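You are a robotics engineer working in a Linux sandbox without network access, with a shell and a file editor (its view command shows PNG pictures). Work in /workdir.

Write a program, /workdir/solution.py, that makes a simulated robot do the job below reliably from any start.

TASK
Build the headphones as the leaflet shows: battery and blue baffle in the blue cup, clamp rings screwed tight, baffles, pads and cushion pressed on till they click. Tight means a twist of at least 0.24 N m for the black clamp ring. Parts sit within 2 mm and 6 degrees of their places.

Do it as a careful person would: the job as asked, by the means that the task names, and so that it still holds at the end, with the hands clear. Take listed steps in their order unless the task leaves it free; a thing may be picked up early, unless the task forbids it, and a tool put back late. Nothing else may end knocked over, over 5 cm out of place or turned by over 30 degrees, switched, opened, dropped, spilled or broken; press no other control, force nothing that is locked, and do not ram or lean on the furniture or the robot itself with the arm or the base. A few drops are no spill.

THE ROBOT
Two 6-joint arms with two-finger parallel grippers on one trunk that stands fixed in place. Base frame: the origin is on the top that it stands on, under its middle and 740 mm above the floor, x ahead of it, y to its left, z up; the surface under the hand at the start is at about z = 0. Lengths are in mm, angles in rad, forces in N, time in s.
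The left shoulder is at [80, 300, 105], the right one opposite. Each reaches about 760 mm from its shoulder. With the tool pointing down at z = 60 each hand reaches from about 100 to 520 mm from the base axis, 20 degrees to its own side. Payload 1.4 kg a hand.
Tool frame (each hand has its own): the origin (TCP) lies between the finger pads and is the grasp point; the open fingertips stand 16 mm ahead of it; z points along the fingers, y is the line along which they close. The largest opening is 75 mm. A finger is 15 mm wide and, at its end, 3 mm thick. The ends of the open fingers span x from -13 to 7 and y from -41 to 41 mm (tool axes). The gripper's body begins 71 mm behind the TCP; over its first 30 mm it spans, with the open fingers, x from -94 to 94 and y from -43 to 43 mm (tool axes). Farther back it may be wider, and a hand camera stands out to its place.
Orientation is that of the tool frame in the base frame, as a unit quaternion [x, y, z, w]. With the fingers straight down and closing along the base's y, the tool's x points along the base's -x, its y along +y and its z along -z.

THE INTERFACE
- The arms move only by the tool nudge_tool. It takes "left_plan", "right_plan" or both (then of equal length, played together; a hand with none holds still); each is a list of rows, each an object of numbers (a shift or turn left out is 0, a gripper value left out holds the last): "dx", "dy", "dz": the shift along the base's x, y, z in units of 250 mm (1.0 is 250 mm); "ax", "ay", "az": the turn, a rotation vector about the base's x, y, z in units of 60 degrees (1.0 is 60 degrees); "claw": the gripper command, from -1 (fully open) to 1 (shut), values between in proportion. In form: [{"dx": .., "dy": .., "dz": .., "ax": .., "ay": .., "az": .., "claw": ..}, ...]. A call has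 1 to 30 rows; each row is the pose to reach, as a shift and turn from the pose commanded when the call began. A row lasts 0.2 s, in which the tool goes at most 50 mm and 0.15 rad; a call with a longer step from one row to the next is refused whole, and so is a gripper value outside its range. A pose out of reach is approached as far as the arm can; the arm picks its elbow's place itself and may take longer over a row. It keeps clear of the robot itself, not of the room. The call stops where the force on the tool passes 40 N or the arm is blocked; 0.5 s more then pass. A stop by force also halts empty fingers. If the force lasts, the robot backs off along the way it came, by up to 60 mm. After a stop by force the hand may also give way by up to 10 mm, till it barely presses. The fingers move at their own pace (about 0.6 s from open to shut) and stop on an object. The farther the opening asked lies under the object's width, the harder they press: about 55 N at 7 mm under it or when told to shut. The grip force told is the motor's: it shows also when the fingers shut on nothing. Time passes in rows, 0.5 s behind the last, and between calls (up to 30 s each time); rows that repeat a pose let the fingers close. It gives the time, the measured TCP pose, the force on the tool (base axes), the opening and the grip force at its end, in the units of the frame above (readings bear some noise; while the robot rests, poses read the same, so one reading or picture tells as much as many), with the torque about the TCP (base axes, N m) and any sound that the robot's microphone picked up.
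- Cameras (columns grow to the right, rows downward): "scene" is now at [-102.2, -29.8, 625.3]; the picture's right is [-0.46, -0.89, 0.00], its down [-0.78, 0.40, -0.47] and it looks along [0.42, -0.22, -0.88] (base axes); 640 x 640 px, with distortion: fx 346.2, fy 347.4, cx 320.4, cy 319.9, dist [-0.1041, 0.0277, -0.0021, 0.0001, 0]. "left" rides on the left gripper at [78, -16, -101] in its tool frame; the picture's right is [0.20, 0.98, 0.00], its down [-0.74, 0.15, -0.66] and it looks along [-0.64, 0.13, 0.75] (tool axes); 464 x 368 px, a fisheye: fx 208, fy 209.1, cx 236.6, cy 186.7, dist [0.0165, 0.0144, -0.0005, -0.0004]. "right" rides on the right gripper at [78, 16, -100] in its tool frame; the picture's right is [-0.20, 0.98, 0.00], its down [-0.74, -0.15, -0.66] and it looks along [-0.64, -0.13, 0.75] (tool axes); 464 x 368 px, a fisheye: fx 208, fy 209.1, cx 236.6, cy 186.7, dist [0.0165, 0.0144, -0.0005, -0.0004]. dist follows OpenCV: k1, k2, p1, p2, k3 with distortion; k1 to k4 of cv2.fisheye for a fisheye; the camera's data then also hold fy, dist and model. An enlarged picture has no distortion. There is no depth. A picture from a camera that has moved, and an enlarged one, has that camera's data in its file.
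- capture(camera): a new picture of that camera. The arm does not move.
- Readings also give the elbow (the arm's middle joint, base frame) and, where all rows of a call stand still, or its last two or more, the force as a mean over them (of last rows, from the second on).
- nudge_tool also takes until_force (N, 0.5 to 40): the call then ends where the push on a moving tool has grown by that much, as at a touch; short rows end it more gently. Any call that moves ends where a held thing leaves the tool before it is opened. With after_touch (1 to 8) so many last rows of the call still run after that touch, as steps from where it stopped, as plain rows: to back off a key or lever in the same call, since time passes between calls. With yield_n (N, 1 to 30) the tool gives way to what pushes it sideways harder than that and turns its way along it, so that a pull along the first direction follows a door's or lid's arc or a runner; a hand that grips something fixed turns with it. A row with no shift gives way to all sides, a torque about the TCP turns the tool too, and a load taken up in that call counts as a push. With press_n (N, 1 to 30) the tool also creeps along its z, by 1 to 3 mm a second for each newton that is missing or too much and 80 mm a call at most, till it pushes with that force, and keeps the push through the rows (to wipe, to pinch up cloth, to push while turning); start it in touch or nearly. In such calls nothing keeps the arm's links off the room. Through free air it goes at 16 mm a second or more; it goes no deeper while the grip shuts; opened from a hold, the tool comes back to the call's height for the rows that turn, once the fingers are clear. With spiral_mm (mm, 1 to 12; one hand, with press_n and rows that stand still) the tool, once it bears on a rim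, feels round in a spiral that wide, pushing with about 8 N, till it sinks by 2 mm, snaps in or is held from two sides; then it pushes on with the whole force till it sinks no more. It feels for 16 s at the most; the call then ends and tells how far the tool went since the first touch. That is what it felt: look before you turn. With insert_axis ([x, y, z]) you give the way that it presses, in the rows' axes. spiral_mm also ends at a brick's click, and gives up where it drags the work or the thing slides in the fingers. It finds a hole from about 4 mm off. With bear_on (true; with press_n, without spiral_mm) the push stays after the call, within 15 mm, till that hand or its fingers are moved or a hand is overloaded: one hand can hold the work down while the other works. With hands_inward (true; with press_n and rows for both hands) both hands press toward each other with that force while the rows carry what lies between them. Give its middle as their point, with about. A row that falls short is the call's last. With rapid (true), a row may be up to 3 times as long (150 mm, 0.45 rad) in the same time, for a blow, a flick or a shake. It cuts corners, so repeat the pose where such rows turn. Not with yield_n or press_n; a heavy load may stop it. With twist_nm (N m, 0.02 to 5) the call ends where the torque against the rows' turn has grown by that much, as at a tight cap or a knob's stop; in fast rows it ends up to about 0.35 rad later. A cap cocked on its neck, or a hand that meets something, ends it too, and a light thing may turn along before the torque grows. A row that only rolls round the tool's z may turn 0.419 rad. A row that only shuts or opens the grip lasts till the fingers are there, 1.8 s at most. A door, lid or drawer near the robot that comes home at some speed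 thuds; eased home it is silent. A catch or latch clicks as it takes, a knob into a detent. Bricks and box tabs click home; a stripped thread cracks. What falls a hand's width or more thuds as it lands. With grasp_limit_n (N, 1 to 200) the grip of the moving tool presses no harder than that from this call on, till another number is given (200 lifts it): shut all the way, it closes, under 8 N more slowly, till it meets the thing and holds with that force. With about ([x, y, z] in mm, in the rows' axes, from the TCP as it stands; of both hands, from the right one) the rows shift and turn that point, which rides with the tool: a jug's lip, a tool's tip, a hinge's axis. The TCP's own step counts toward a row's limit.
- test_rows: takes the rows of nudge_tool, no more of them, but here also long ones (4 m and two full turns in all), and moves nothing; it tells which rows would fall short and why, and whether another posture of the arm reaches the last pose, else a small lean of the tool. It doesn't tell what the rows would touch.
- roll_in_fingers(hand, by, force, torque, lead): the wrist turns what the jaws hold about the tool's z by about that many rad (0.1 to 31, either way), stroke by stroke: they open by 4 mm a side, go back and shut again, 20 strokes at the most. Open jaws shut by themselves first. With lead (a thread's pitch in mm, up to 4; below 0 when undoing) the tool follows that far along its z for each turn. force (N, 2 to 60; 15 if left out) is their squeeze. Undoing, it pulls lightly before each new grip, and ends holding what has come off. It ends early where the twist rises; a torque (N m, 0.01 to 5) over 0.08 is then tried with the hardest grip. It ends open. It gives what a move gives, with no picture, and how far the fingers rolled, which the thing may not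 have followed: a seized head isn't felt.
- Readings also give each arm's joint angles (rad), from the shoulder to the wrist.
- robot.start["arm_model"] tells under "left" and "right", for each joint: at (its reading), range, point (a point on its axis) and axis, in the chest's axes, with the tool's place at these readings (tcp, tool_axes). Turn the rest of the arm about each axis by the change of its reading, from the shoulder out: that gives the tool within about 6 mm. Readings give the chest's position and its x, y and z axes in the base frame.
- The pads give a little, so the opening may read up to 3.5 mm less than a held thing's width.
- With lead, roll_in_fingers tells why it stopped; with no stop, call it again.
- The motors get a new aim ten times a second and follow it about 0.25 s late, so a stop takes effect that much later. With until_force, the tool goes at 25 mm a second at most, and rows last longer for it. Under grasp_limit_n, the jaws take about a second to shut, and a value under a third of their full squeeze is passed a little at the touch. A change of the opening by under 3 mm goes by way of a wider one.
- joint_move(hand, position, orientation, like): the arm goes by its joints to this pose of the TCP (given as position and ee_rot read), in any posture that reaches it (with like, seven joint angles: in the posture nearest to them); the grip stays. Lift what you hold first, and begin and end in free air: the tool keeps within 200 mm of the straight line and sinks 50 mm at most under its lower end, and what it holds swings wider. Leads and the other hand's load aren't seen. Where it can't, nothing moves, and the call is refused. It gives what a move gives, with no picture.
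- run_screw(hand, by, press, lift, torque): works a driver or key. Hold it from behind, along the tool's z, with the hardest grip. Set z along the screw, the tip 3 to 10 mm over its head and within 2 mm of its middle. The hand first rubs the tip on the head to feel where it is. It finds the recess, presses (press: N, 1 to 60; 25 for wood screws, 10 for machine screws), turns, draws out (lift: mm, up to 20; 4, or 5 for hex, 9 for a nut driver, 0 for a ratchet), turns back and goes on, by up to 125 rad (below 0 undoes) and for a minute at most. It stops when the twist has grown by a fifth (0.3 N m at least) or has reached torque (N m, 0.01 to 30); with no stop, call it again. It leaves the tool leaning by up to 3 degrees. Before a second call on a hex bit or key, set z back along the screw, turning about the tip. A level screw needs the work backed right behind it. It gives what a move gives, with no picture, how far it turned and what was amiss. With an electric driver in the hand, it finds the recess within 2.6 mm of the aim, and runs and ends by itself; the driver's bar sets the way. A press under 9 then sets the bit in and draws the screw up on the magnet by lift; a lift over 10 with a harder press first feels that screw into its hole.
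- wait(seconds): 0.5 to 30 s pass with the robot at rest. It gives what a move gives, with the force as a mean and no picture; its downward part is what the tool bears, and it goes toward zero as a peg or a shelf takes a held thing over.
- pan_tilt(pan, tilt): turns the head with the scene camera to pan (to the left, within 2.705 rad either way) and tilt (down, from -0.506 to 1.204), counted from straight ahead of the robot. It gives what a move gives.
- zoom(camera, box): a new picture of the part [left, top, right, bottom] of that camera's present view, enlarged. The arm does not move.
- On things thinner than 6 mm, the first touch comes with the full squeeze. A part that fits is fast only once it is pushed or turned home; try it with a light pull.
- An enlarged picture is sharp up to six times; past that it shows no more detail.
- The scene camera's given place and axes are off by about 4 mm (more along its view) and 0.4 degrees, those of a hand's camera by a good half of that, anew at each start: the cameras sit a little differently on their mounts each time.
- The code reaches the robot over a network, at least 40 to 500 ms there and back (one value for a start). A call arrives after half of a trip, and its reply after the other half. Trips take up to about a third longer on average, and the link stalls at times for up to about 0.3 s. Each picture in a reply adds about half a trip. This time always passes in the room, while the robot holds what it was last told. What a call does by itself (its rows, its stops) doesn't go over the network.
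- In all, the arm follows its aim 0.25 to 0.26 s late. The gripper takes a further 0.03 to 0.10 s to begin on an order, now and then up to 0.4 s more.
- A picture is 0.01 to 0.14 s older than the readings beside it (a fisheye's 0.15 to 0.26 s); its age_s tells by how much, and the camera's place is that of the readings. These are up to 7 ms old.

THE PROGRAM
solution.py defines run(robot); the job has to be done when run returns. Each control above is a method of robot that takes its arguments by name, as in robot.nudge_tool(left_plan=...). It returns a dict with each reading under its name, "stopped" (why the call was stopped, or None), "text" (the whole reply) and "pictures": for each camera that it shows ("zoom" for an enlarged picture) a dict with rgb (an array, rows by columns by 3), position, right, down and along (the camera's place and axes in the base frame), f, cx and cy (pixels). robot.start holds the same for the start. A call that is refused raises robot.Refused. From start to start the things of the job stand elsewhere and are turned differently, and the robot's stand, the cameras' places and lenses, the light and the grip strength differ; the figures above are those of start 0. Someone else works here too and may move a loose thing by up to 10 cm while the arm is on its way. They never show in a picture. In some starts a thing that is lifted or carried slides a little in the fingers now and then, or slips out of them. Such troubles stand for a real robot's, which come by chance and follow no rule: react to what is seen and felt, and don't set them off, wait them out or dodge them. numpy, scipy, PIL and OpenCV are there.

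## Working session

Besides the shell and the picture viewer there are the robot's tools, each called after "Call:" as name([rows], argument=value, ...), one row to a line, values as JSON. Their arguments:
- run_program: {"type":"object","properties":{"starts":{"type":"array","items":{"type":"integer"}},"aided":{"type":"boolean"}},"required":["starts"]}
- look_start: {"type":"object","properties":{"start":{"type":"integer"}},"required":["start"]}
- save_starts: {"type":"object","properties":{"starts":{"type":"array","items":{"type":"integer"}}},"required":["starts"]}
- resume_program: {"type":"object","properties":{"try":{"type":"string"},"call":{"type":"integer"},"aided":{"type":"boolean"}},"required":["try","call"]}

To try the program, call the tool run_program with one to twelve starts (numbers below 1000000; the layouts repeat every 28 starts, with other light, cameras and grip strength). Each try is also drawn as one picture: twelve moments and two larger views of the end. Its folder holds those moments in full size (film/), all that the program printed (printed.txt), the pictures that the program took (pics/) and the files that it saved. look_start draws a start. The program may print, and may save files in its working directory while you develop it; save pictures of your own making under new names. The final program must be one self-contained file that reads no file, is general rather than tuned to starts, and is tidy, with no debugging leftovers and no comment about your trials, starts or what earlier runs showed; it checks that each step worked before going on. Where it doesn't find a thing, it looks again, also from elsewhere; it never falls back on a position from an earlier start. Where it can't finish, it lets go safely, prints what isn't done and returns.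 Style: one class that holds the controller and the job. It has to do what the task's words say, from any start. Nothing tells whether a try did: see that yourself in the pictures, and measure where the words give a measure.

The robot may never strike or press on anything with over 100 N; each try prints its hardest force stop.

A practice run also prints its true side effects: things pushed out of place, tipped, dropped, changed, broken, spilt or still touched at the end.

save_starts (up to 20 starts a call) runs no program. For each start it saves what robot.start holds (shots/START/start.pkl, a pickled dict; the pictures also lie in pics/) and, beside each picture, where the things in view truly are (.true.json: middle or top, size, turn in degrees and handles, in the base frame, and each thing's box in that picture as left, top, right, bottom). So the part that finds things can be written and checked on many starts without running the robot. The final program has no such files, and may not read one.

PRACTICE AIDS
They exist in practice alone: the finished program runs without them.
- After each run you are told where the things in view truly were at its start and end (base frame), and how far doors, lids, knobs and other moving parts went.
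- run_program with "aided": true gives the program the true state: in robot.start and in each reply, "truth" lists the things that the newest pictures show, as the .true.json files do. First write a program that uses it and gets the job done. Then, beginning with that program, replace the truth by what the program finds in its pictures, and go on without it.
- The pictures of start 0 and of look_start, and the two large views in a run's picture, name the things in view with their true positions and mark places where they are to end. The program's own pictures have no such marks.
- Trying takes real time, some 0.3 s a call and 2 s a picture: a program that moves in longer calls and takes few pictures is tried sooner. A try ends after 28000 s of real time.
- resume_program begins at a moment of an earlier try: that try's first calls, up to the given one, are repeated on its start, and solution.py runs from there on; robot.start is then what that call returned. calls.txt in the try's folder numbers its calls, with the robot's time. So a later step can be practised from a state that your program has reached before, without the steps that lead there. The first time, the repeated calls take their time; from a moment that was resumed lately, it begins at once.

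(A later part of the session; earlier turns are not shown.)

View /workdir/pics/leaf.png

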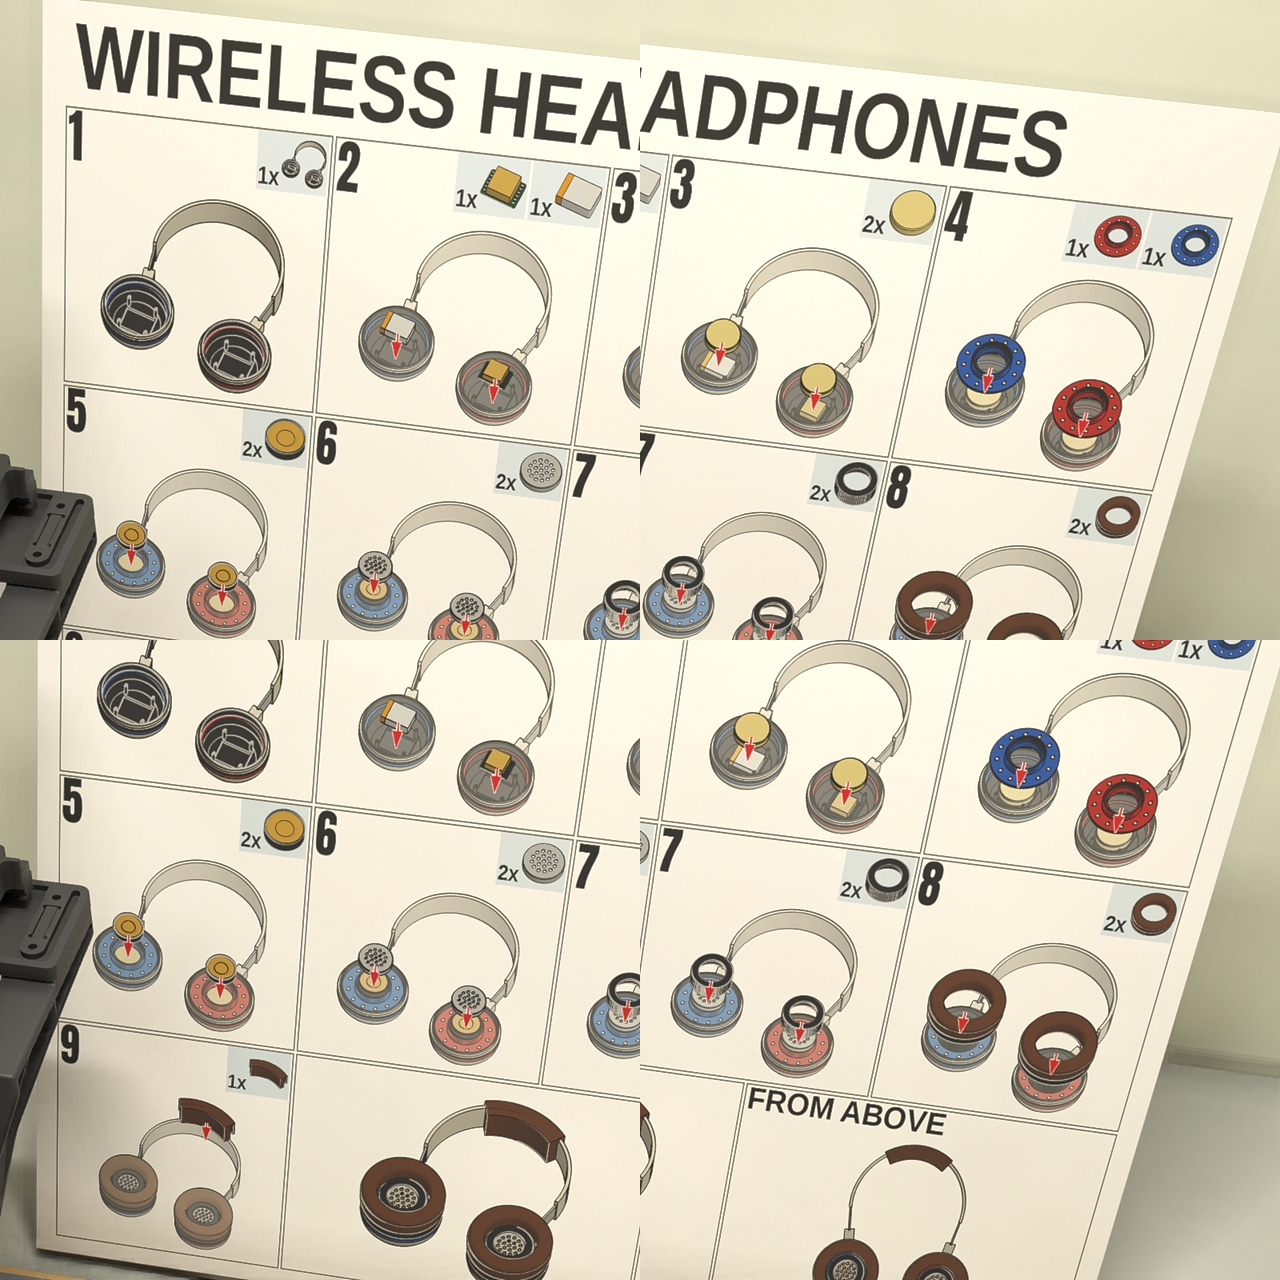

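View /workdir/pics/leaf2.png

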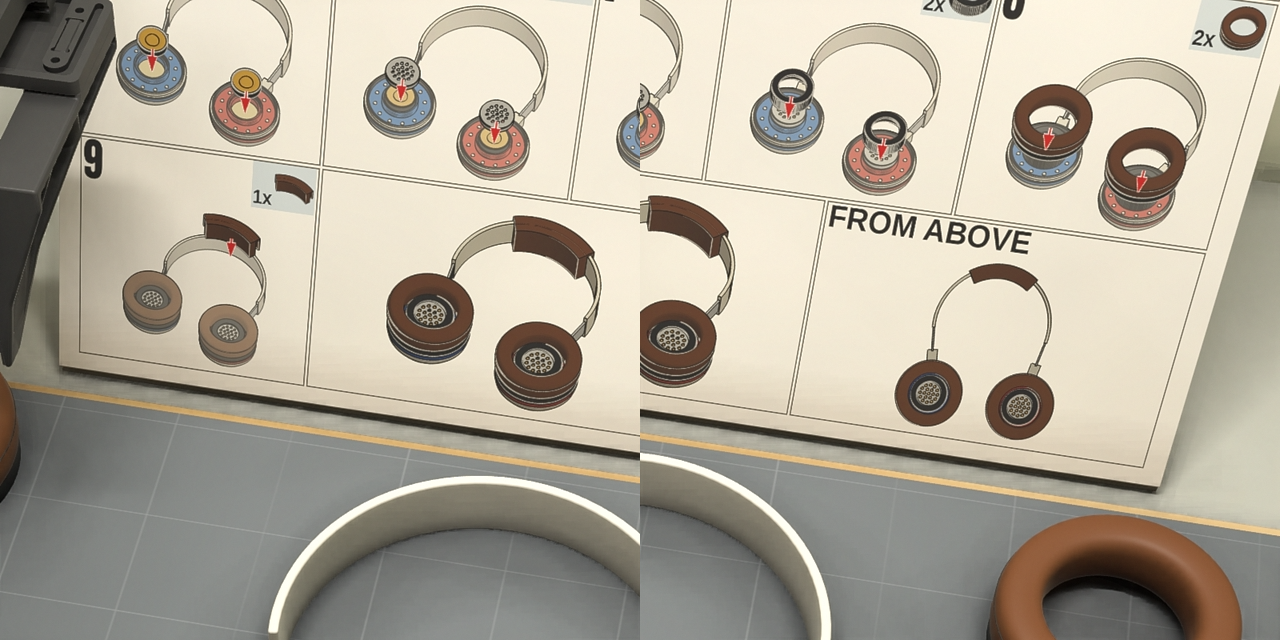

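View /workdir/pics/parts.png

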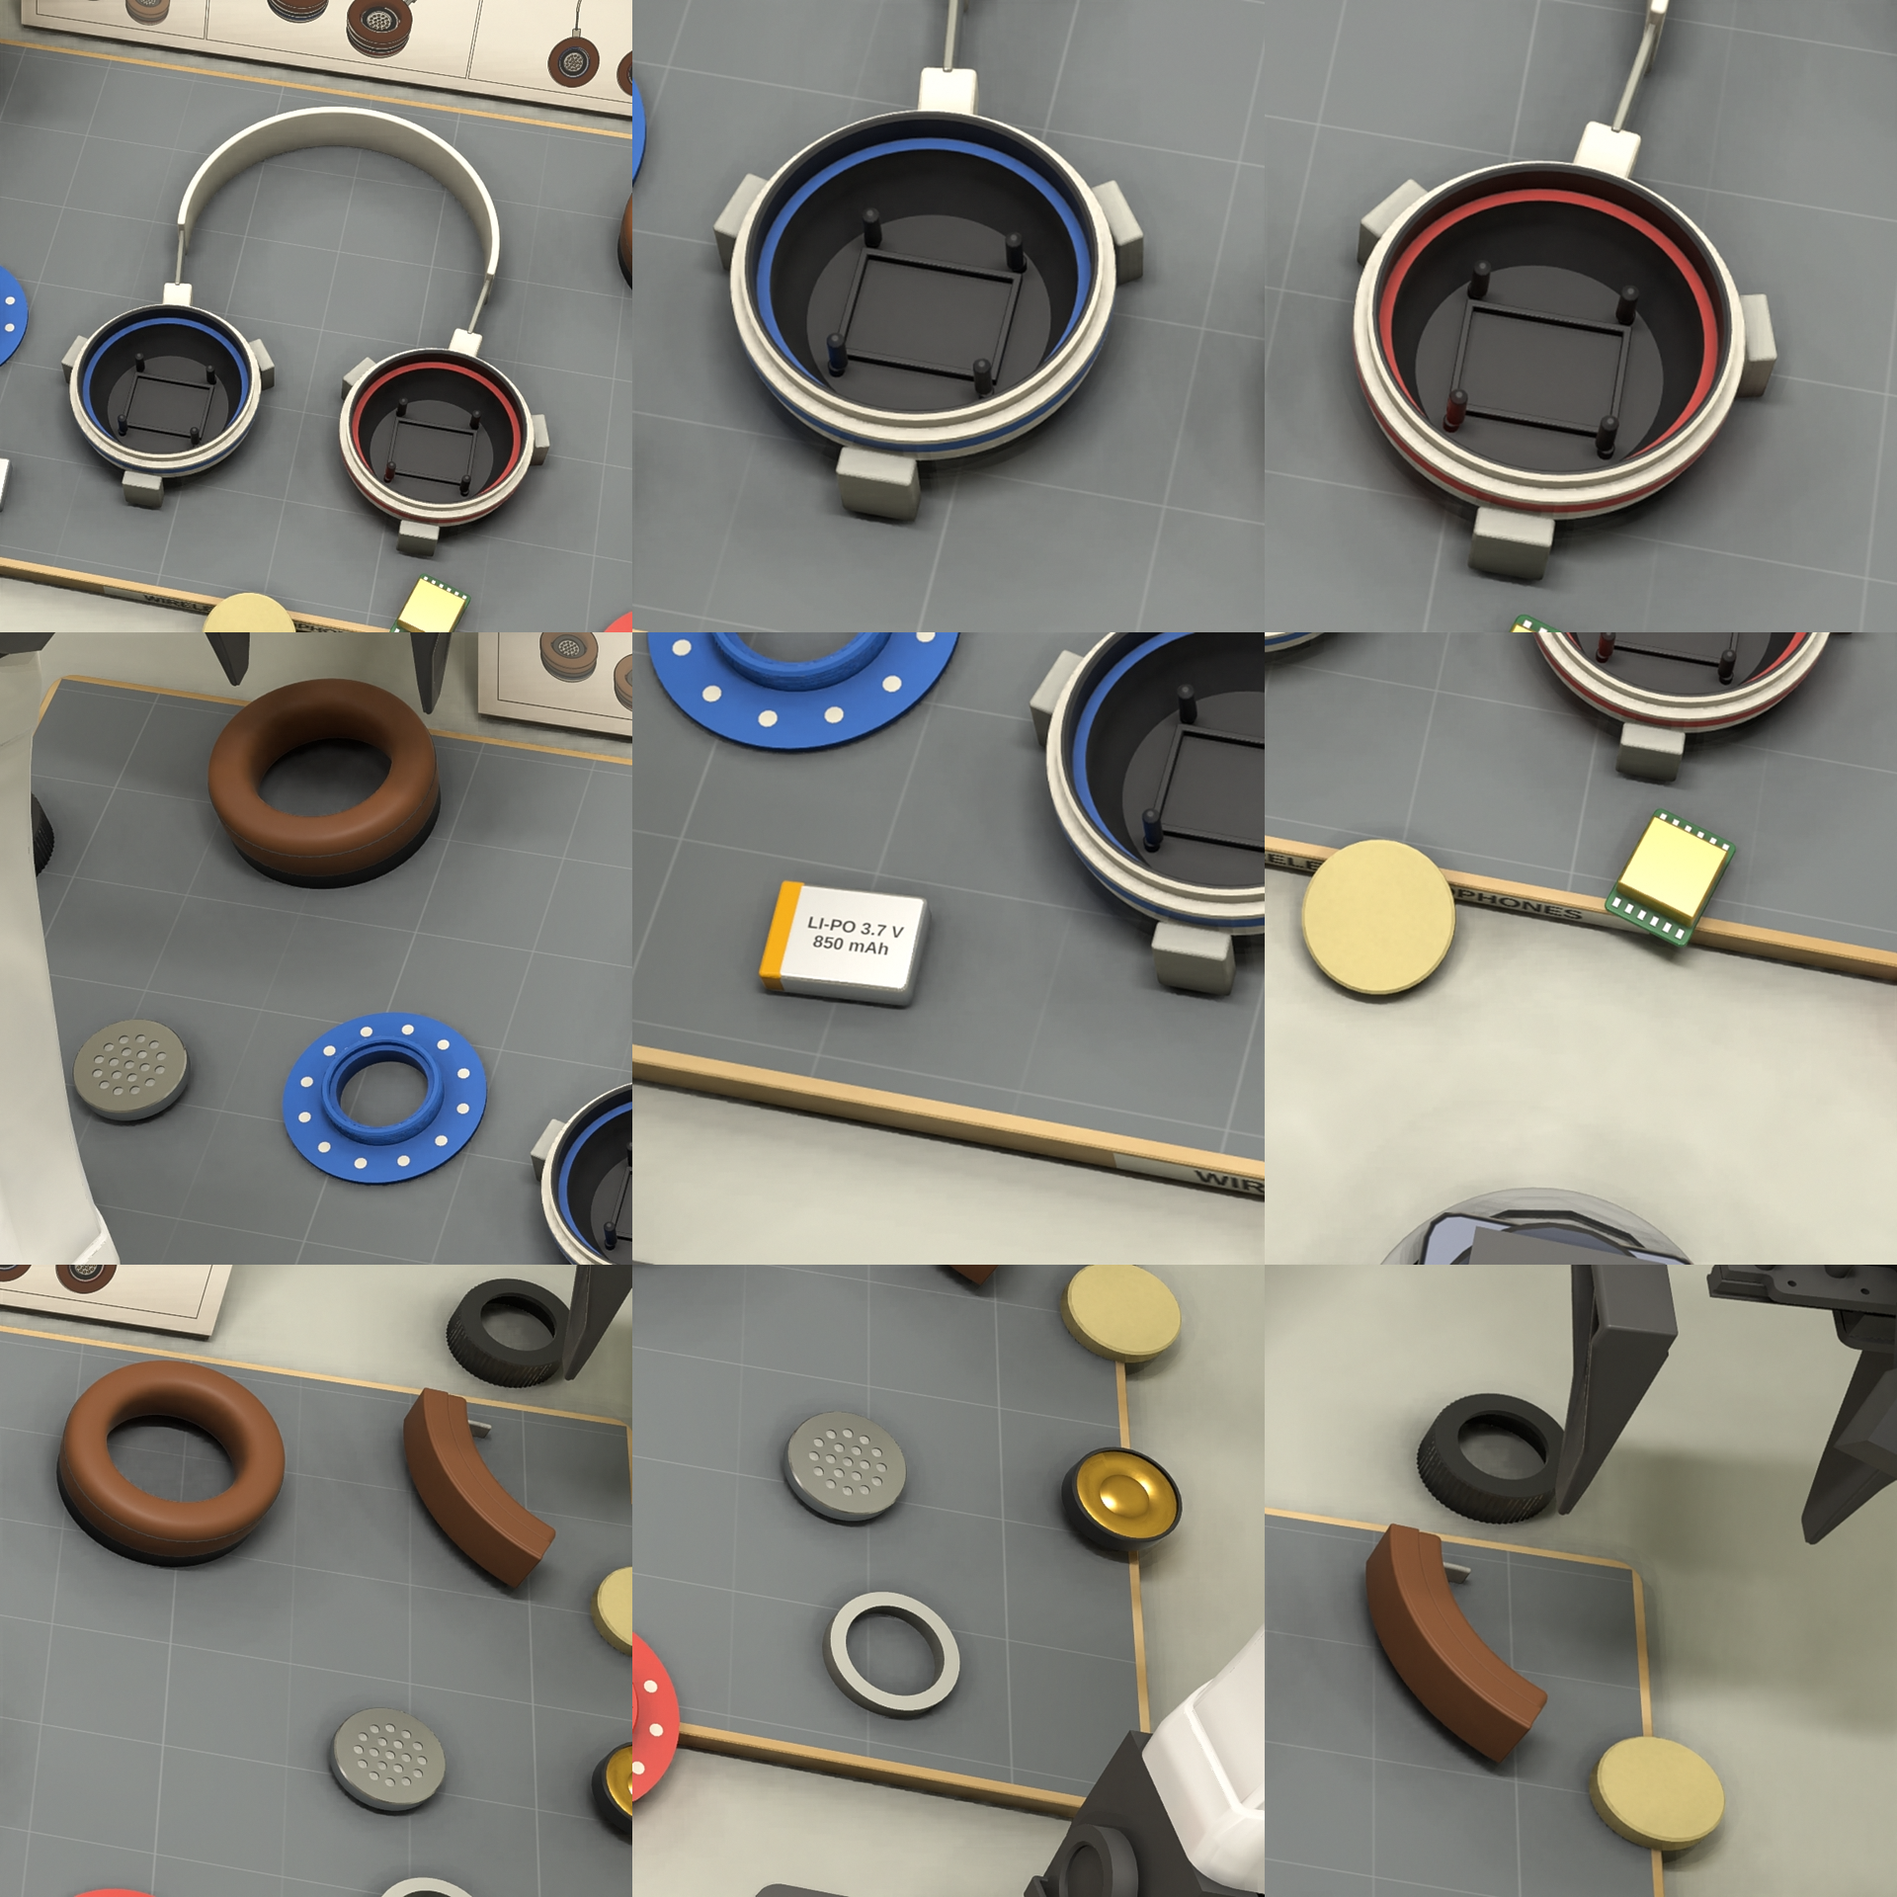

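```bash
cd /workdir; cat > solution.py <<'E'
import time, os, pickle, numpy as np
def run(robot):
    print(os.getcwd(), os.listdir('.'), os.cpu_count())
    log=[]
    def go(**k):
        t=time.time(); r=robot.nudge_tool(**k); print('real',round(time.time()-t,2), list(r['pictures']), r['stopped']); log.append((k,{a:b for a,b in r.items() if a!='pictures'})); return r
    r=go(left_plan=[dict(dy=-0.1*i/2,dx=-0.05*i/2) for i in range(1,7)])
    print(r['text']); print([k for k in r])
    for i in range(3):
        r=robot.wait(seconds=0.5); print(r['left_position'], r['left_ee_rot'])
    print(r['text'])
    for d in [(1,0,0)]*5+[(-1,0,0)]*6+[(0,1,0)]*5+[(0,-1,0)]*6+[(0,0,1)]*5+[(0,0,-1)]*6:
        r=go(left_plan=[dict(dx=d[0]/125,dy=d[1]/125,dz=d[2]/125)]); print(d,r['time_s'],r['left_position'],r['left_ee_rot'],r['left_force'],r['left_joint angles'])
    t=time.time(); r=robot.capture(camera='left'); print('cap',time.time()-t, r['text'], list(r))
    t=time.time(); r=robot.zoom(camera='left',box=[130,60,350,280]); print('zoom',time.time()-t, r['text'], r['pictures']['zoom']['rgb'].shape, {k:v for k,v in r['pictures']['zoom'].items() if k!='rgb'})
    t=time.time(); r=robot.test_rows(left_plan=[dict(dx=1.2)]); print('test',time.time()-t, r)
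    r=robot.pan_tilt(pan=0.2,tilt=0.95); print(r['text'], list(r['pictures']))
    pickle.dump(log,open('log.pkl','wb'))
    print(robot.start.get('truth'))
E
```

```text
(no output)
```

Call:
run_program(starts=[2], aided=true)

```text
start 2: the program ran to its end; ended at 37 s after 41 calls; force stops 0; side effects: none; picture: runs/004_start2/film.png
truly, at the start (base frame, mm): pouch battery middle [228.0, 215.0, 17.0], turned -86.0 degrees; radio module middle [376.0, -297.0, 17.0], turned 75.0 degrees; felt disc middle [159.0, 228.0, 4.0], turned 141.0 degrees; gold driver middle [321.0, 276.0, 20.0], turned -94.0 degrees; steel grille middle [308.0, 353.0, 19.0], turned -90.0 degrees; felt disc middle [59.0, -142.0, 4.0], turned -51.0 degrees; gold driver middle [454.0, -211.0, 20.0], turned -102.0 degrees; steel grille middle [308.0, -223.0, 19.0], turned -90.0 degrees; blue baffle middle [171.0, 39.0, 14.0], turned -140.0 degrees; black clamp ring middle [429.0, 387.0, 20.0], turned -70.0 degrees; brown ear pad middle [424.0, 269.0, 27.0], turned 31.0 degrees; red baffle middle [234.0, -137.0, 18.0], turned -11.0 degrees; black clamp ring middle [537.0, -204.0, 14.0], turned -144.0 degrees; brown ear pad middle [481.0, -348.0, 23.0], turned -147.0 degrees; headband cushion middle [332.0, -354.0, 20.0], turned -128.0 degrees; headphone frame middle [358.0, 65.0, 28.0], turned -90.0 degrees
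truly, at the end (base frame, mm): pouch battery middle [228.0, 215.0, 17.0], turned -86.0 degrees; radio module middle [376.0, -297.0, 17.0], turned 75.0 degrees; felt disc middle [159.0, 228.0, 4.0], turned 141.0 degrees; gold driver middle [321.0, 276.0, 20.0], turned -94.0 degrees; steel grille middle [308.0, 353.0, 19.0], turned -90.0 degrees; felt disc middle [59.0, -142.0, 4.0], turned -51.0 degrees; gold driver middle [454.0, -211.0, 20.0], turned -102.0 degrees; steel grille middle [308.0, -223.0, 19.0], turned -90.0 degrees; blue baffle middle [171.0, 39.0, 14.0], turned -140.0 degrees; black clamp ring middle [429.0, 387.0, 20.0], turned -70.0 degrees; brown ear pad middle [424.0, 269.0, 27.0], turned 31.0 degrees; red baffle middle [234.0, -137.0, 18.0], turned -11.0 degrees; black clamp ring middle [537.0, -204.0, 14.0], turned -144.0 degrees; brown ear pad middle [481.0, -348.0, 23.0], turned -147.0 degrees; headband cushion middle [332.0, -354.0, 20.0], turned -128.0 degrees; headphone frame middle [358.0, 65.0, 28.0], turned -90.0 degrees
75.0
right_finger_force: 0.0
right_joint angles: [0.009, 0.447, 0.0, 1.285, 1.426, 1.566, 0.01]
right_elbow: [196.4, -299.1, 341.2]
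chest position: [0.1, -0.1, 105.0]
chest axes: [[1.0, 0.0, 0.0], [0.0, 1.0, 0.0], [0.0, 0.0, 1.0]]
head pan, tilt: [0.201, 0.951] []
[{'name': 'pouch battery', 'centre': [228.0, 215.0, 17.0], 'size': [36.0, 26.0, 9.0], 'yaw': -86.0, 'tilt': 0, 'foot_top_z': [12.0, 21.0]}, {'name': 'radio module', 'centre': [376.0, -297.0, 17.0], 'size': [36.0, 26.0, 9.0], 'yaw': 75.0, 'tilt': 0, 'foot_top_z': [12.0, 21.0]}, {'name': 'felt disc', 'centre': [159.0, 228.0, 4.0], 'size': [44.0, 43.0, 8.0], 'yaw': 141.0, 'tilt': 0, 'foot_top_z': [0.0, 8.0]}, {'name': 'gold driver', 'centre': [321.0, 276.0, 20.0], 'size': [40.0, 40.0, 16.0], 'yaw': -94.0, 'tilt': 0, 'foot_top_z': [12.0, 29.0]}, {'name': 'steel grille', 'centre': [308.0, 353.0, 19.0], 'size': [45.0, 45.0, 6.0], 'yaw': -90.0, 'tilt': 0, 'foot_top_z': [16.0, 22.0]}, {'name': 'felt disc', 'centre': [59.0, -142.0, 4.0], 'size': [44.0, 43.0, 8.0], 'yaw': -51.0, 'tilt': 0, 'foot_top_z': [0.0, 8.0]}, {'name': 'gold driver', 'centre': [454.0, -211.0, 20.0], 'size': [40.0, 40.0, 16.0], 'yaw': -102.0, 'tilt': 0, 'foot_top_z': [12.0, 29.0]}, {'name': 'steel grille', 'centre': [308.0, -223.0, 19.0], 'size': [45.0, 45.0, 6.0], 'yaw': -90.0, 'tilt': 0, 'foot_top_z': [16.0, 22.0]}, {'name': 'blue baffle', 'centre': [171.0, 39.0, 14.0], 'size': [80.0, 80.0, 11.0], 'yaw': -140.0, 'tilt': 12, 'foot_top_z': [-4.0, 31.0]}, {'name': 'black clamp ring', 'centre': [429.0, 387.0, 20.0], 'size': [54.0, 53.0, 15.0], 'yaw': -70.0, 'tilt': 0, 'foot_top_z': [12.0, 27.0]}, {'name': 'brown ear pad', 'centre': [424.0, 269.0, 27.0], 'size': [95.0, 93.0, 29.0], 'yaw': 31.0, 'tilt': 0, 'foot_top_z': [12.0, 41.0]}, {'name': 'red baffle', 'centre': [234.0, -137.0, 18.0], 'size': [80.0, 80.0, 11.0], 'yaw': -11.0, 'tilt': 0, 'foot_top_z': [12.0, 23.0]}, {'name': 'black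 clamp ring', 'centre': [537.0, -204.0, 14.0], 'size': [54.0, 53.0, 15.0], 'yaw': -144.0, 'tilt': 13, 'foot_top_z': [-2.0, 30.0]}, {'name': 'brown ear pad', 'centre': [481.0, -348.0, 23.0], 'size': [95.0, 93.0, 29.0], 'yaw': -147.0, 'tilt': 10, 'foot_top_z': [-2.0, 47.0]}, {'name': 'headband cushion', 'centre': [332.0, -354.0, 20.0], 'size': [96.0, 31.0, 31.0], 'yaw': -128.0, 'tilt': 91, 'foot_top_z': [-11.0, 52.0]}, {'name': 'headphone frame', 'centre': [358.0, 65.0, 28.0], 'size': [224.0, 232.0, 31.0], 'yaw': -90.0, 'tilt': 0, 'foot_top_z': [12.0, 43.0]}]
```

```bash
cd /workdir; d=$(ls -d runs/*|tail -1); ls $d; cut -c1-600 $d/printed.txt
```

```text
calls.txt
film
film.png
log.pkl
pics
printed.txt
solution.py
/workdir/runs/004_start2 ['.link', 'solution.py', 'printed.txt', 'pics'] 2
real 1.49 [] None
time_s: 1.8
left_position: [356.6, 222.9, 107.7]
left_ee_rot: [0.0, 1.0, 0.0, -0.019]
left_force: [5.4, -0.5, 2.1]
left_torque: [0.05, 0.03, -0.04]
left_grip_width: 75.1
left_finger_force: 0.0
left_joint angles: [0.218, 0.333, 0.0, 1.51, 1.337, 1.562, 0.218]
left_elbow: [165.9, 279.2, 357.6]
right_position: [397.7, -295.5, 123.7]
right_ee_rot: [0.001, 1.0, 0.003, -0.008]
right_force: [0.4, 0.5, 0.6]
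right_torque: [0.0, 0.01, 0.0]
right_grip_width: 75.0
right_finger_force: 0.1
right_joint angles: [0.009, 0.447, 0.0, 1.285, 1.426, 1.566, 0.01]
right_elbow: [196.4, -299.1, 341.2]
left joints allow a turn about the tool's z of: [2.443, -1.92]
chest position: [0.1, -0.1, 105.0]
chest axes: [[1.0, 0.0, 0.0], [0.0, 1.0, 0.0], [0.0, 0.0, 1.0]]
head pan, tilt: [0.017, 1.126]
['stopped', 'text', 'time_s', 'left_position', 'left_ee_rot', 'left_force', 'left_torque', 'left_grip_width', 'left_finger_force', 'left_joint angles', 'left_elbow', 'right_position', 'right_ee_rot', 'right_force', 'right_torque', 'right_grip_width', 'right_finger_force', 'right_joint angles', 'right_elbow', "left joints allow a turn about the tool's z of", 'chest position', 'chest axes', 'head pan, tilt', 'truth', 'pictures']
[356.5, 222.9, 107.6] [0.0, 1.0, 0.0, -0.019]
[356.5, 222.9, 107.6] [0.0, 1.0, 0.0, -0.019]
[356.4, 222.9, 107.6] [0.0, 1.0, 0.0, -0.019]
time_s: 5.4
left_position: [356.4, 222.9, 107.6]
left_ee_rot: [0.0, 1.0, 0.0, -0.019]
left_force: [5.0, -1.8, 0.7]
left_mean force: [4.11, -0.48, 1.08]
left_torque: [0.05, 0.03, -0.04]
left_grip_width: 75.1
left_finger_force: 0.1
left_joint angles: [0.218, 0.333, 0.0, 1.51, 1.337, 1.562, 0.218]
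left_elbow: [162.7, 276.1, 357.4]
right_position: [397.7, -295.5, 123.7]
right_ee_rot: [0.001, 1.0, 0.003, -0.008]
right_force: [-1.0, 0.0, 0.2]
right_mean force: [-0.08, -0.28, -0.15]
right_torque: [0.02, -0.03, 0.02]
right_grip_width: 75.0
right_finger_force: 0.0
right_joint angles: [0.009, 0.447, 0.0, 1.285, 1.426, 1.566, 0.01]
right_elbow: [196.4, -299.1, 341.2]
chest position: [0.1, -0.1, 105.0]
chest axes: [[1.0, 0.0, 0.0], [0.0, 1.0, 0.0], [0.0, 0.0, 1.0]]
head pan, tilt: [0.017, 1.126]
real 1.78 [] None
(1, 0, 0) 6.3 [356.5, 223.0, 107.6] [0.0, 1.0, 0.0, -0.02] [0.3, 0.6, -0.9] [0.218, 0.333, 0.0, 1.51, 1.337, 1.562, 0.218]
real 0.8 [] None
(1, 0, 0) 7.2 [357.5, 223.1, 108.4] [-0.001, 1.0, 0.0, -0.019] [-4.5, 1.4, -1.3] [0.218, 0.335, 0.0, 1.506, 1.337, 1.562, 0.218]
real 0.82 [] None
(1, 0, 0) 8.1 [360.8, 222.6, 111.1] [-0.001, 1.0, -0.001, -0.013] [-6.0, 1.7, -2.2] [0.216, 0.337, 0.0, 1.491, 1.34, 1.562, 0.218]
real 0.82 [] None
(1, 0, 0) 9.1 [362.5, 222.3, 110.7] [-0.001, 1.0, -0.001, -0.013] [-4.2, 1.0, -1.2] [0.216, 0.344, 0.0, 1.482, 1.34, 1.562, 0.218]
real 0.85 [] None
(1, 0, 0) 9.9 [364.0, 221.8, 110.9] [-0.001, 1.0, -0.001, -0.013] [-4.4, 0.4, -3.2] [0.216, 0.351, 0.0, 1.471, 1.344, 1.562, 0.218]
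real 0.85 [] None
(-1, 0, 0) 10.8 [364.1, 222.1, 110.8] [-0.002, 1.0, -0.001, -0.013] [-1.0, -0.2, -0.2] [0.216, 0.351, 0.0, 1.473, 1.344, 1.562, 0.218]
real 1.72 [] None
(-1, 0, 0) 11.7 [363.5, 222.0, 110.2] [-0.001, 1.0, -0.001, -0.014] [2.5, -0.1, 1.8] [0.216, 0.349, 0.0, 1.477, 1.342, 1.562, 0.218]
real 0.84 [] None
(-1, 0, 0) 12.6 [360.7, 222.4, 108.3] [-0.001, 1.0, 0.0, -0.019] [5.1, -1.1, 1.8] [0.218, 0.347, 0.0, 1.489, 1.342, 1.562, 0.218]
real 0.88 [] None
(-1, 0, 0) 13.5 [358.4, 222.7, 108.5] [0.0, 1.0, 0.0, -0.019] [5.3, -0.3, 1.4] [0.218, 0.339, 0.0, 1.499, 1.34, 1.562, 0.22]
real 0.87 [] None
(-1, 0, 0) 14.4 [356.7, 222.8, 108.5] [0.0, 1.0, 0.0, -0.019] [7.5, -1.0, 3.0] [0.218, 0.333, 0.0, 1.508, 1.339, 1.562, 0.218]
real 0.86 [] None
(-1, 0, 0) 15.3 [355.2, 223.4, 108.5] [0.0, 1.0, 0.0, -0.02] [4.2, 0.2, 0.9] [0.218, 0.328, 0.0, 1.515, 1.337, 1.562, 0.22]
real 0.89 [] None
(0, 1, 0) 16.2 [354.1, 223.9, 108.6] [-0.002, 1.0, 0.0, -0.02] [4.4, -1.2, 0.7] [0.218, 0.323, 0.0, 1.522, 1.335, 1.562, 0.22]
real 1.6 [] None
(0, 1, 0) 17.1 [354.4, 224.7, 107.8] [-0.002, 1.0, 0.0, -0.019] [3.5, -1.3, 1.5] [0.215, 0.323, 0.0, 1.525, 1.332, 1.562, 0.218]
real 0.69 [] None
(0, 1, 0) 18.0 [354.8, 226.6, 107.6] [-0.002, 1.0, 0.0, -0.02] [3.4, -1.8, 1.9] [0.209, 0.323, 0.0, 1.525, 1.332, 1.564, 0.213]
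real 0.69 [] None
(0, 1, 0) 18.9 [353.8, 228.4, 108.0] [-0.002, 1.0, 0.0, -0.019] [-0.1, -0.1, -0.4] [0.204, 0.318, 0.0, 1.532, 1.332, 1.564, 0.208]
real 0.87 [] None
(0, 1, 0) 19.8 [354.2, 230.9, 108.2] [-0.001, 1.0, 0.0, -0.019] [2.0, -0.9, -0.3] [0.197, 0.318, 0.0, 1.531, 1.332, 1.564, 0.201]
real 0.76 [] None
(0, -1, 0) 20.7 [354.1, 229.5, 107.9] [0.0, 1.0, 0.0, -0.019] [2.1, -0.8, 0.3] [0.202, 0.316, 0.0, 1.532, 1.332, 1.564, 0.201]
real 0.67 [] None
(0, -1, 0) 21.6 [354.0, 229.2, 108.0] [0.0, 1.0, 0.0, -0.019] [2.3, 0.7, -0.8] [0.202, 0.316, 0.0, 1.532, 1.332, 1.564, 0.202]
real 1.54 [] None
(0, -1, 0) 22.5 [353.5, 227.6, 107.8] [0.0, 1.0, 0.0, -0.019] [1.3, -0.4, -0.8] [0.208, 0.316, 0.0, 1.532, 1.332, 1.562, 0.208]
real 0.67 [] None
(0, -1, 0) 23.4 [353.1, 225.0, 107.9] [0.0, 1.0, 0.0, -0.019] [0.3, 1.1, -0.3] [0.215, 0.316, 0.0, 1.532, 1.332, 1.562, 0.215]
real 0.78 [] None
(0, -1, 0) 24.3 [352.6, 223.4, 108.4] [-0.001, 1.0, 0.0, -0.019] [-0.5, 0.6, -0.8] [0.22, 0.316, 0.0, 1.532, 1.332, 1.562, 0.22]
real 1.01 [] None
(0, -1, 0) 25.2 [352.1, 221.3, 108.2] [0.0, 1.0, 0.0, -0.019] [-0.9, 1.9, -1.6] [0.225, 0.316, 0.0, 1.531, 1.332, 1.562, 0.225]
real 1.04 [] None
(0, 0, 1) 26.1 [353.0, 221.3, 110.3] [0.0, 1.0, 0.0, -0.018] [-1.8, 1.1, -1.9] [0.225, 0.316, 0.0, 1.524, 1.337, 1.562, 0.225]
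real 0.73 [] None
(0, 0, 1) 27.0 [353.3, 221.2, 111.9] [0.0, 1.0, 0.0, -0.018] [-1.6, 0.3, -1.8] [0.225, 0.316, 0.0, 1.515, 1.342, 1.562, 0.225]
real 1.72 [] None
(0, 0, 1) 27.9 [353.6, 221.0, 113.9] [0.0, 1.0, 0.0, -0.017] [-3.0, 0.2, -1.4] [0.225, 0.316, 0.0, 1.508, 1.349, 1.562, 0.225]
real 0.89 [] None
(0, 0, 1) 28.8 [353.8, 221.2, 115.7] [0.0, 1.0, -0.001, -0.017] [-2.3, 0.6, -1.6] [0.225, 0.316, 0.0, 1.499, 1.356, 1.562, 0.225]
real 0.92 [] None
(0, 0, 1) 29.7 [353.3, 221.1, 117.5] [-0.001, 1.0, 0.0, -0.018] [-1.9, 1.4, -1.6] [0.225, 0.316, 0.0, 1.492, 1.365, 1.562, 0.227]
real 0.77 [] None
(0, 0, -1) 30.6 [353.5, 221.1, 117.5] [-0.001, 1.0, 0.0, -0.017] [-0.4, 0.5, -0.6] [0.225, 0.316, 0.0, 1.492, 1.365, 1.562, 0.227]
real 0.92 [] None
(0, 0, -1) 31.5 [354.5, 220.6, 117.1] [-0.001, 1.0, -0.001, -0.015] [4.5, -1.3, 2.6] [0.227, 0.316, 0.0, 1.494, 1.36, 1.562, 0.227]
real 0.96 [] None
(0, 0, -1) 32.4 [354.5, 220.6, 114.7] [-0.001, 1.0, -0.001, -0.015] [-1.7, 0.3, 0.2] [0.225, 0.316, 0.0, 1.503, 1.351, 1.562, 0.227]
real 1.66 [] None
(0, 0, -1) 33.3 [355.1, 220.5, 113.6] [-0.001, 1.0, -0.001, -0.013] [2.4, 0.3, 1.7] [0.227, 0.316, 0.0, 1.508, 1.342, 1.562, 0.227]
real 0.77 [] None
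(0, 0, -1) 34.2 [354.7, 220.3, 111.6] [0.0, 1.0, -0.001, -0.014] [5.7, -0.5, 1.6] [0.227, 0.316, 0.0, 1.517, 1.335, 1.562, 0.227]
real 0.79 [] None
(0, 0, -1) 35.1 [354.3, 220.6, 109.2] [0.0, 1.0, -0.001, -0.015] [2.2, 0.1, 0.8] [0.227, 0.316, 0.0, 1.525, 1.328, 1.562, 0.227]
cap 1.646402359008789 taken ['stopped', 'text', 'taken', 'truth', 'pictures']
zoom 1.2111518383026123 1.67 times; it has an f, cx and cy of its own (464, 464, 3) {'position': array([278.9, 204.5, 212.1]), 'right': array([-0.2026,  0.9793,  0.0037]), 'down': array([0.7585, 0.1545, 0.633 ]), 'along': array([ 0.6194,  0.1311, -0.7741]), 'f': 348.2, 'cx': 223.0, 'cy': 273.5, 'age_s': 0.18}
test 0.4289519786834717 {'stopped': None, 'text': 'left hand would fall short: row 1 (row 1: joint 4 at its end (1 is at the shoulder); short by 207.0 mm and 0.0 rad; no clear posture reaches the last pose from here)', 'left hand would fall short': 'row 1 (row 1: joint 4 at its end (1 is at the shoulder); short by 207.0 mm and 0.0 rad; no clear posture reaches the last pose from here)', 'truth': [{'name': 'pouch battery', 'centre': [228.0, 215.0, 17.0], 'size': [36.0, 26.0, 9.0], 'yaw': -86.0, 'tilt': 0, 'foot_top_z': [12.0, 21.0]}, {'name': 'radio module', 'centre': [376.0, -297.0, 17.0], 'si
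time_s: 37.2
left_position: [354.2, 220.6, 109.2]
left_ee_rot: [0.0, 1.0, -0.001, -0.015]
left_force: [2.1, -0.5, 1.7]
left_torque: [0.03, 0.07, -0.04]
left_grip_width: 75.1
left_finger_force: 0.1
left_joint angles: [0.227, 0.316, 0.0, 1.527, 1.328, 1.562, 0.227]
left_elbow: [159.0, 277.1, 357.2]
right_position: [397.7, -295.6, 123.7]
right_ee_rot: [0.001, 1.0, 0.003, -0.008]
right_force: [0.4, -1.0, 0.6]
right_torque: [0.01, 0.01, 0.02]
right_grip_width: 75.0
right_finger_force: 0.0
right_joint angles: [0.009, 0.447, 0.0, 1.285, 1.426, 1.566, 0.01]
right_elbow: [196.4, -299.1, 341.2]
chest position: [0.1, -0.1, 105.0]
chest axes: [[1.0, 0.0, 0.0], [0.0, 1.0, 0.0], [0.0, 0.0, 1.0]]
head pan, tilt: [0.201, 0.951] []
[{'name': 'pouch battery', 'centre': [228.0, 215.0, 17.0], 'size': [36.0, 26.0, 9.0], 'yaw': -86.0, 'tilt': 0, 'foot_top_z': [12.0, 21.0]}, {'name': 'radio module', 'centre': [376.0, -297.0, 17.0], 'size': [36.0, 26.0, 9.0], 'yaw': 75.0, 'tilt': 0, 'foot_top_z': [12.0, 21.0]}, {'name': 'felt disc', 'centre': [159.0, 228.0, 4.0], 'size': [44.0, 43.0, 8.0], 'yaw': 141.0, 'tilt': 0, 'foot_top_z': [0.0, 8.0]}, {'name': 'gold driver', 'centre': [321.0, 276.0, 20.0], 'size': [40.0, 40.0, 16.0], 'yaw': -94.0, 'tilt': 0, 'foot_top_z': [12.0, 29.0]}, {'name': 'steel grille', 'centre': [308.0, 353.0, 19
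```

```bash
mkdir -p /workdir/dev; cd /workdir
cat > dev/base.py <<'E'
import numpy as np, pickle, time
from scipy.spatial.transform import Rotation as Rot
def rv(v): return Rot.from_rotvec(v).as_matrix()
def lg(R): return Rot.from_matrix(R).as_rotvec()
DOWN=np.diag([-1.,1,-1])
def down(yaw=0,pitch=0,roll=0):
    return rv([0,0,yaw])@rv([0,-pitch,0])@rv([roll,0,0])@DOWN
class Base:
    def __init__(s,robot):
        s.robot=robot; s.r=robot.start; s.log=[]; s.pics=[]
        s.cmd={h:s.pose(h) for h in ('left','right')}
        s.truth=robot.start.get('truth')
    def pose(s,h): return np.array(s.r[h+'_position'],float),Rot.from_quat(s.r[h+'_ee_rot']).as_matrix()
    def call(s,name,**k):
        r=getattr(s.robot,name)(**k)
        if 'left_position' in r: s.r=r
        if 'truth' in r: s.truth=r['truth']
        s.log.append(dict(name=name,k=k,r={a:b for a,b in r.items() if a!='pictures'},cmd=dict(s.cmd)))
        return r
    def rows(s,h,p,R,speed=40,turn=.13,claw=None):
        p0,R0=s.cmd[h]; d=np.array(p,float)-p0; w=lg(R@R0.T)
        n=max(1,int(np.ceil(max(np.linalg.norm(d)/speed,np.linalg.norm(w)/turn))))
        out=[]
        for i in range(1,n+1):
            a=d*i/n/250; b=w*i/n/np.radians(60)
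            row=dict(dx=a[0],dy=a[1],dz=a[2],ax=b[0],ay=b[1],az=b[2])
            if claw is not None: row['claw']=claw
            out.append({k:float(v) for k,v in row.items()})
        return out
    def go(s,h,p,R=None,speed=40,claw=None,**k):
        if R is None: R=s.cmd[h][1]
        rows=s.rows(h,p,R,speed,claw=claw); s.cmd[h]=(np.array(p,float),R)
        r=s.call('nudge_tool',**{h+'_plan':rows},**k)
        if r['stopped']: print('STOP',r['stopped'])
        return r
    def shot(s,cam,box=None,tag=''):
        r=s.call('capture',camera=cam) if box is None else s.call('zoom',camera=cam,box=[int(b) for b in box])
        p=dict(list(r['pictures'].values())[0]); p.update(tag=tag,cam=cam,box=box,i=len(s.log),read={a:b for a,b in s.r.items() if a not in('pictures','truth','text')},cmd=dict(s.cmd),truth=s.truth)
        s.pics.append(p); return p
    def find(s,name): return [t for t in s.truth if name in t['name']]
    def save(s):
        pickle.dump(dict(log=s.log,pics=s.pics,start=s.robot.start),open('data.pkl','wb'))
def project(c,P):
    P=np.asarray(P,float); R=np.array([c['right'],c['down'],c['along']]); X=(P-c['position'])@R.T
    x,y=X[...,0]/X[...,2],X[...,1]/X[...,2]; m=c.get('model')
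    if m=='fisheye':
        r=np.hypot(X[...,0],X[...,1])+1e-12; t=np.arctan2(r,X[...,2]); k=c['dist']; t2=t*t
        td=t*(1+t2*(k[0]+t2*(k[1]+t2*(k[2]+t2*k[3])))); x,y=X[...,0]/r*td,X[...,1]/r*td
    elif m=='radial':
        k1,k2,p1,p2,k3=c['dist']; r2=x*x+y*y; g=1+r2*(k1+r2*(k2+r2*k3))
        x,y=x*g+2*p1*x*y+p2*(r2+2*x*x),y*g+p1*(r2+2*y*y)+2*p2*x*y
    return np.stack([c['f']*x+c['cx'],c.get('fy',c['f'])*y+c['cy']],-1)
def handcam(start,h,p,R):
    c=dict(start['pictures'][h]); p0=np.array(start[h+'_position']); R0=Rot.from_quat(start[h+'_ee_rot']).as_matrix()
    T=R@R0.T
    c['position']=p+T@(c['position']-p0)
    for k in('right','down','along'): c[k]=T@c[k]
    return c
E
cat > solution.py <<'E'
import sys; sys.path.insert(0,'/workdir/dev')
from base import *
def run(robot):
    b=Base(robot); t0=time.time()
    F=np.array(b.find('frame')[0]['centre'])
    def zoomon(h,P,half,tag):
        c=handcam(robot.start,h,*b.pose(h)); u=project(c,P); w=half*208/np.linalg.norm(P-c['position'])
        box=[max(0,u[0]-w),max(0,u[1]-w),min(464,u[0]+w),min(368,u[1]+w)]
        b.shot(h,box,tag)
    try:
        h='left' if F[1]>0 else 'right'; sg=1 if h=='left' else -1
        b.go(h,b.cmd[h][0]+[0,0,30])
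        for claw in (-1,-.2,.4,1):
            b.go(h,b.cmd[h][0],claw=claw); b.shot(h,None,'fing'); b.shot(h,[130,90,350,310],'fingz')
        b.go(h,b.cmd[h][0],claw=-1)
        cup=F+[-68,sg*65,10]
        for yaw,dz,pitch in [(0,110,0),(0,60,0),(-.6,60,0),(-1.3,60,0),(-2.0,60,0),(-2.3,90,0),(-1.3,120,0),(0,60,.3),(.5,60,0),(1.0,60,0),(0,60,-.25)]:
            b.go(h,cup+[0,0,dz],down(sg*yaw,pitch)); b.shot(h,None,'cup'); zoomon(h,cup,62,'cupz')
        cup=F+[-68,-sg*65,10]
        for yaw,dz,pitch in [(-.8,60,0),(-1.6,60,0)]:
            b.go(h,cup+[0,0,dz],down(sg*yaw,pitch)); b.shot(h,None,'cup2'); zoomon(h,cup,62,'cup2z')
        P=F+[90,0,0]
        b.go(h,P+[0,0,70],down(-sg*.5)); b.shot(h,None,'band'); zoomon(h,P,80,'bandz')
        T=robot.start['truth']
        for name,half in [('battery',35),('module',35),('felt',38),('driver',35),('grille',38),('baffle',55),('ring',42),('pad',65),('cushion',65)]:
            base=np.array([60,sg*300,0])
            c=[np.array(t['centre']) for t in T if name in t['name'] and not t['tilt']]
            c=[x for x in c if 200<np.linalg.norm((x-base)[:2])<440]
            if not c: continue
            P=c[0]; az=np.arctan2(*(P-base)[1::-1])
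            b.go(h,[P[0],P[1],100],down(az))
            b.go(h,P+[0,0,55],down(az)); b.shot(h,None,name); zoomon(h,P,half,name+'z')
            b.go(h,[P[0],P[1],100],down(az))
    finally:
        b.save(); print('real',time.time()-t0,t0%10000)
E
```

```text
(no output)
```

Call:
run_program(starts=[4,3], aided=true)

```text
start 4: the program ran to its end; ended at 95 s after 81 calls; force stops 0; side effects: none; picture: runs/005_start4/film.png
truly, at the start (base frame, mm): pouch battery middle [228.0, 215.0, 17.0], turned -86.0 degrees; radio module middle [140.0, -44.0, 5.0], turned -41.0 degrees; felt disc middle [215.0, 294.0, 16.0], turned 149.0 degrees; gold driver middle [361.0, 441.0, 20.0], turned -140.0 degrees; steel grille middle [308.0, 353.0, 19.0], turned -90.0 degrees; felt disc middle [127.0, -162.0, 4.0], turned 55.0 degrees; gold driver middle [422.0, -326.0, 20.0], turned 92.0 degrees; steel grille middle [308.0, -223.0, 19.0], turned -90.0 degrees; blue baffle middle [169.0, 112.0, 13.0], turned 61.0 degrees; black clamp ring middle [297.0, 280.0, 20.0], turned -76.0 degrees; brown ear pad middle [487.0, 382.0, 27.0], turned 172.0 degrees; red baffle middle [318.0, -123.0, 18.0], turned -90.0 degrees; black clamp ring middle [265.0, -320.0, 20.0], turned 73.0 degrees; brown ear pad middle [434.0, -125.0, 27.0], turned -90.0 degrees; headband cushion middle [495.0, -256.0, 28.0], turned -92.0 degrees; headphone frame middle [358.0, 65.0, 28.0], turned -90.0 degrees
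truly, at the end (base frame, mm): pouch battery middle [228.0, 215.0, 17.0], turned -86.0 degrees; radio module middle [140.0, -44.0, 5.0], turned -41.0 degrees; felt disc middle [215.0, 294.0, 16.0], turned 149.0 degrees; gold driver middle [361.0, 441.0, 20.0], turned -140.0 degrees; steel grille middle [308.0, 353.0, 19.0], turned -90.0 degrees; felt disc middle [127.0, -162.0, 4.0], turned 55.0 degrees; gold driver middle [422.0, -326.0, 20.0], turned 92.0 degrees; steel grille middle [308.0, -223.0, 19.0], turned -90.0 degrees; blue baffle middle [169.0, 112.0, 13.0], turned 61.0 degrees; black clamp ring middle [297.0, 280.0, 20.0], turned -76.0 degrees; brown ear pad middle [487.0, 382.0, 27.0], turned 172.0 degrees; red baffle middle [318.0, -123.0, 18.0], turned -90.0 degrees; black clamp ring middle [265.0, -320.0, 20.0], turned 73.0 degrees; brown ear pad middle [434.0, -125.0, 27.0], turned -90.0 degrees; headband cushion middle [495.0, -256.0, 28.0], turned -92.0 degrees; grey work board middle [350.0, 65.0, 16.0], turned -90.0 degrees
real 138.6350543498993 8995.454372882843

start 3: the program ran to its end; ended at 62 s after 86 calls; force stops 0; side effects: none; picture: runs/005_start3/film.png
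truly, at the start (base frame, mm): pouch battery middle [228.0, 15.0, 17.0], turned -86.0 degrees; radio module middle [134.0, -433.0, 5.0], turned -144.0 degrees; felt disc middle [130.0, 10.0, 4.0], turned -33.0 degrees; gold driver middle [267.0, 260.0, 20.0], turned 119.0 degrees; steel grille middle [308.0, 153.0, 19.0], turned -90.0 degrees; felt disc middle [151.0, -280.0, 4.0], turned -17.0 degrees; gold driver middle [415.0, -437.0, 20.0], turned 141.0 degrees; steel grille middle [308.0, -423.0, 19.0], turned -90.0 degrees; blue baffle middle [318.0, 53.0, 18.0], turned -90.0 degrees; black clamp ring middle [471.0, 190.0, 20.0], turned 77.0 degrees; brown ear pad middle [434.0, 55.0, 27.0], turned -90.0 degrees; red baffle middle [299.0, -329.0, 18.0], turned 162.0 degrees; black clamp ring middle [517.0, -503.0, 17.0], turned 119.0 degrees; brown ear pad middle [434.0, -325.0, 27.0], turned -90.0 degrees; headband cushion middle [382.0, -540.0, 27.0], turned -90.0 degrees; headphone frame middle [358.0, -135.0, 28.0], turned -90.0 degrees
truly, at the end (base frame, mm): pouch battery middle [228.0, 15.0, 17.0], turned -86.0 degrees; radio module middle [134.0, -433.0, 5.0], turned -144.0 degrees; felt disc middle [130.0, 10.0, 4.0], turned -33.0 degrees; gold driver middle [267.0, 260.0, 20.0], turned 119.0 degrees; steel grille middle [308.0, 153.0, 19.0], turned -90.0 degrees; felt disc middle [151.0, -280.0, 4.0], turned -17.0 degrees; gold driver middle [415.0, -437.0, 20.0], turned 141.0 degrees; steel grille middle [308.0, -423.0, 19.0], turned -90.0 degrees; blue baffle middle [318.0, 53.0, 18.0], turned -90.0 degrees; black clamp ring middle [471.0, 190.0, 20.0], turned 77.0 degrees; brown ear pad middle [434.0, 55.0, 27.0], turned -90.0 degrees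; red baffle middle [299.0, -329.0, 18.0], turned 162.0 degrees; black clamp ring middle [517.0, -503.0, 17.0], turned 119.0 degrees; brown ear pad middle [434.0, -325.0, 27.0], turned -90.0 degrees; headband cushion middle [382.0, -540.0, 27.0], turned -90.0 degrees; grey work board middle [350.0, -135.0, 16.0], turned -90.0 degrees
real 108.07916069030762 8995.189107179642
```

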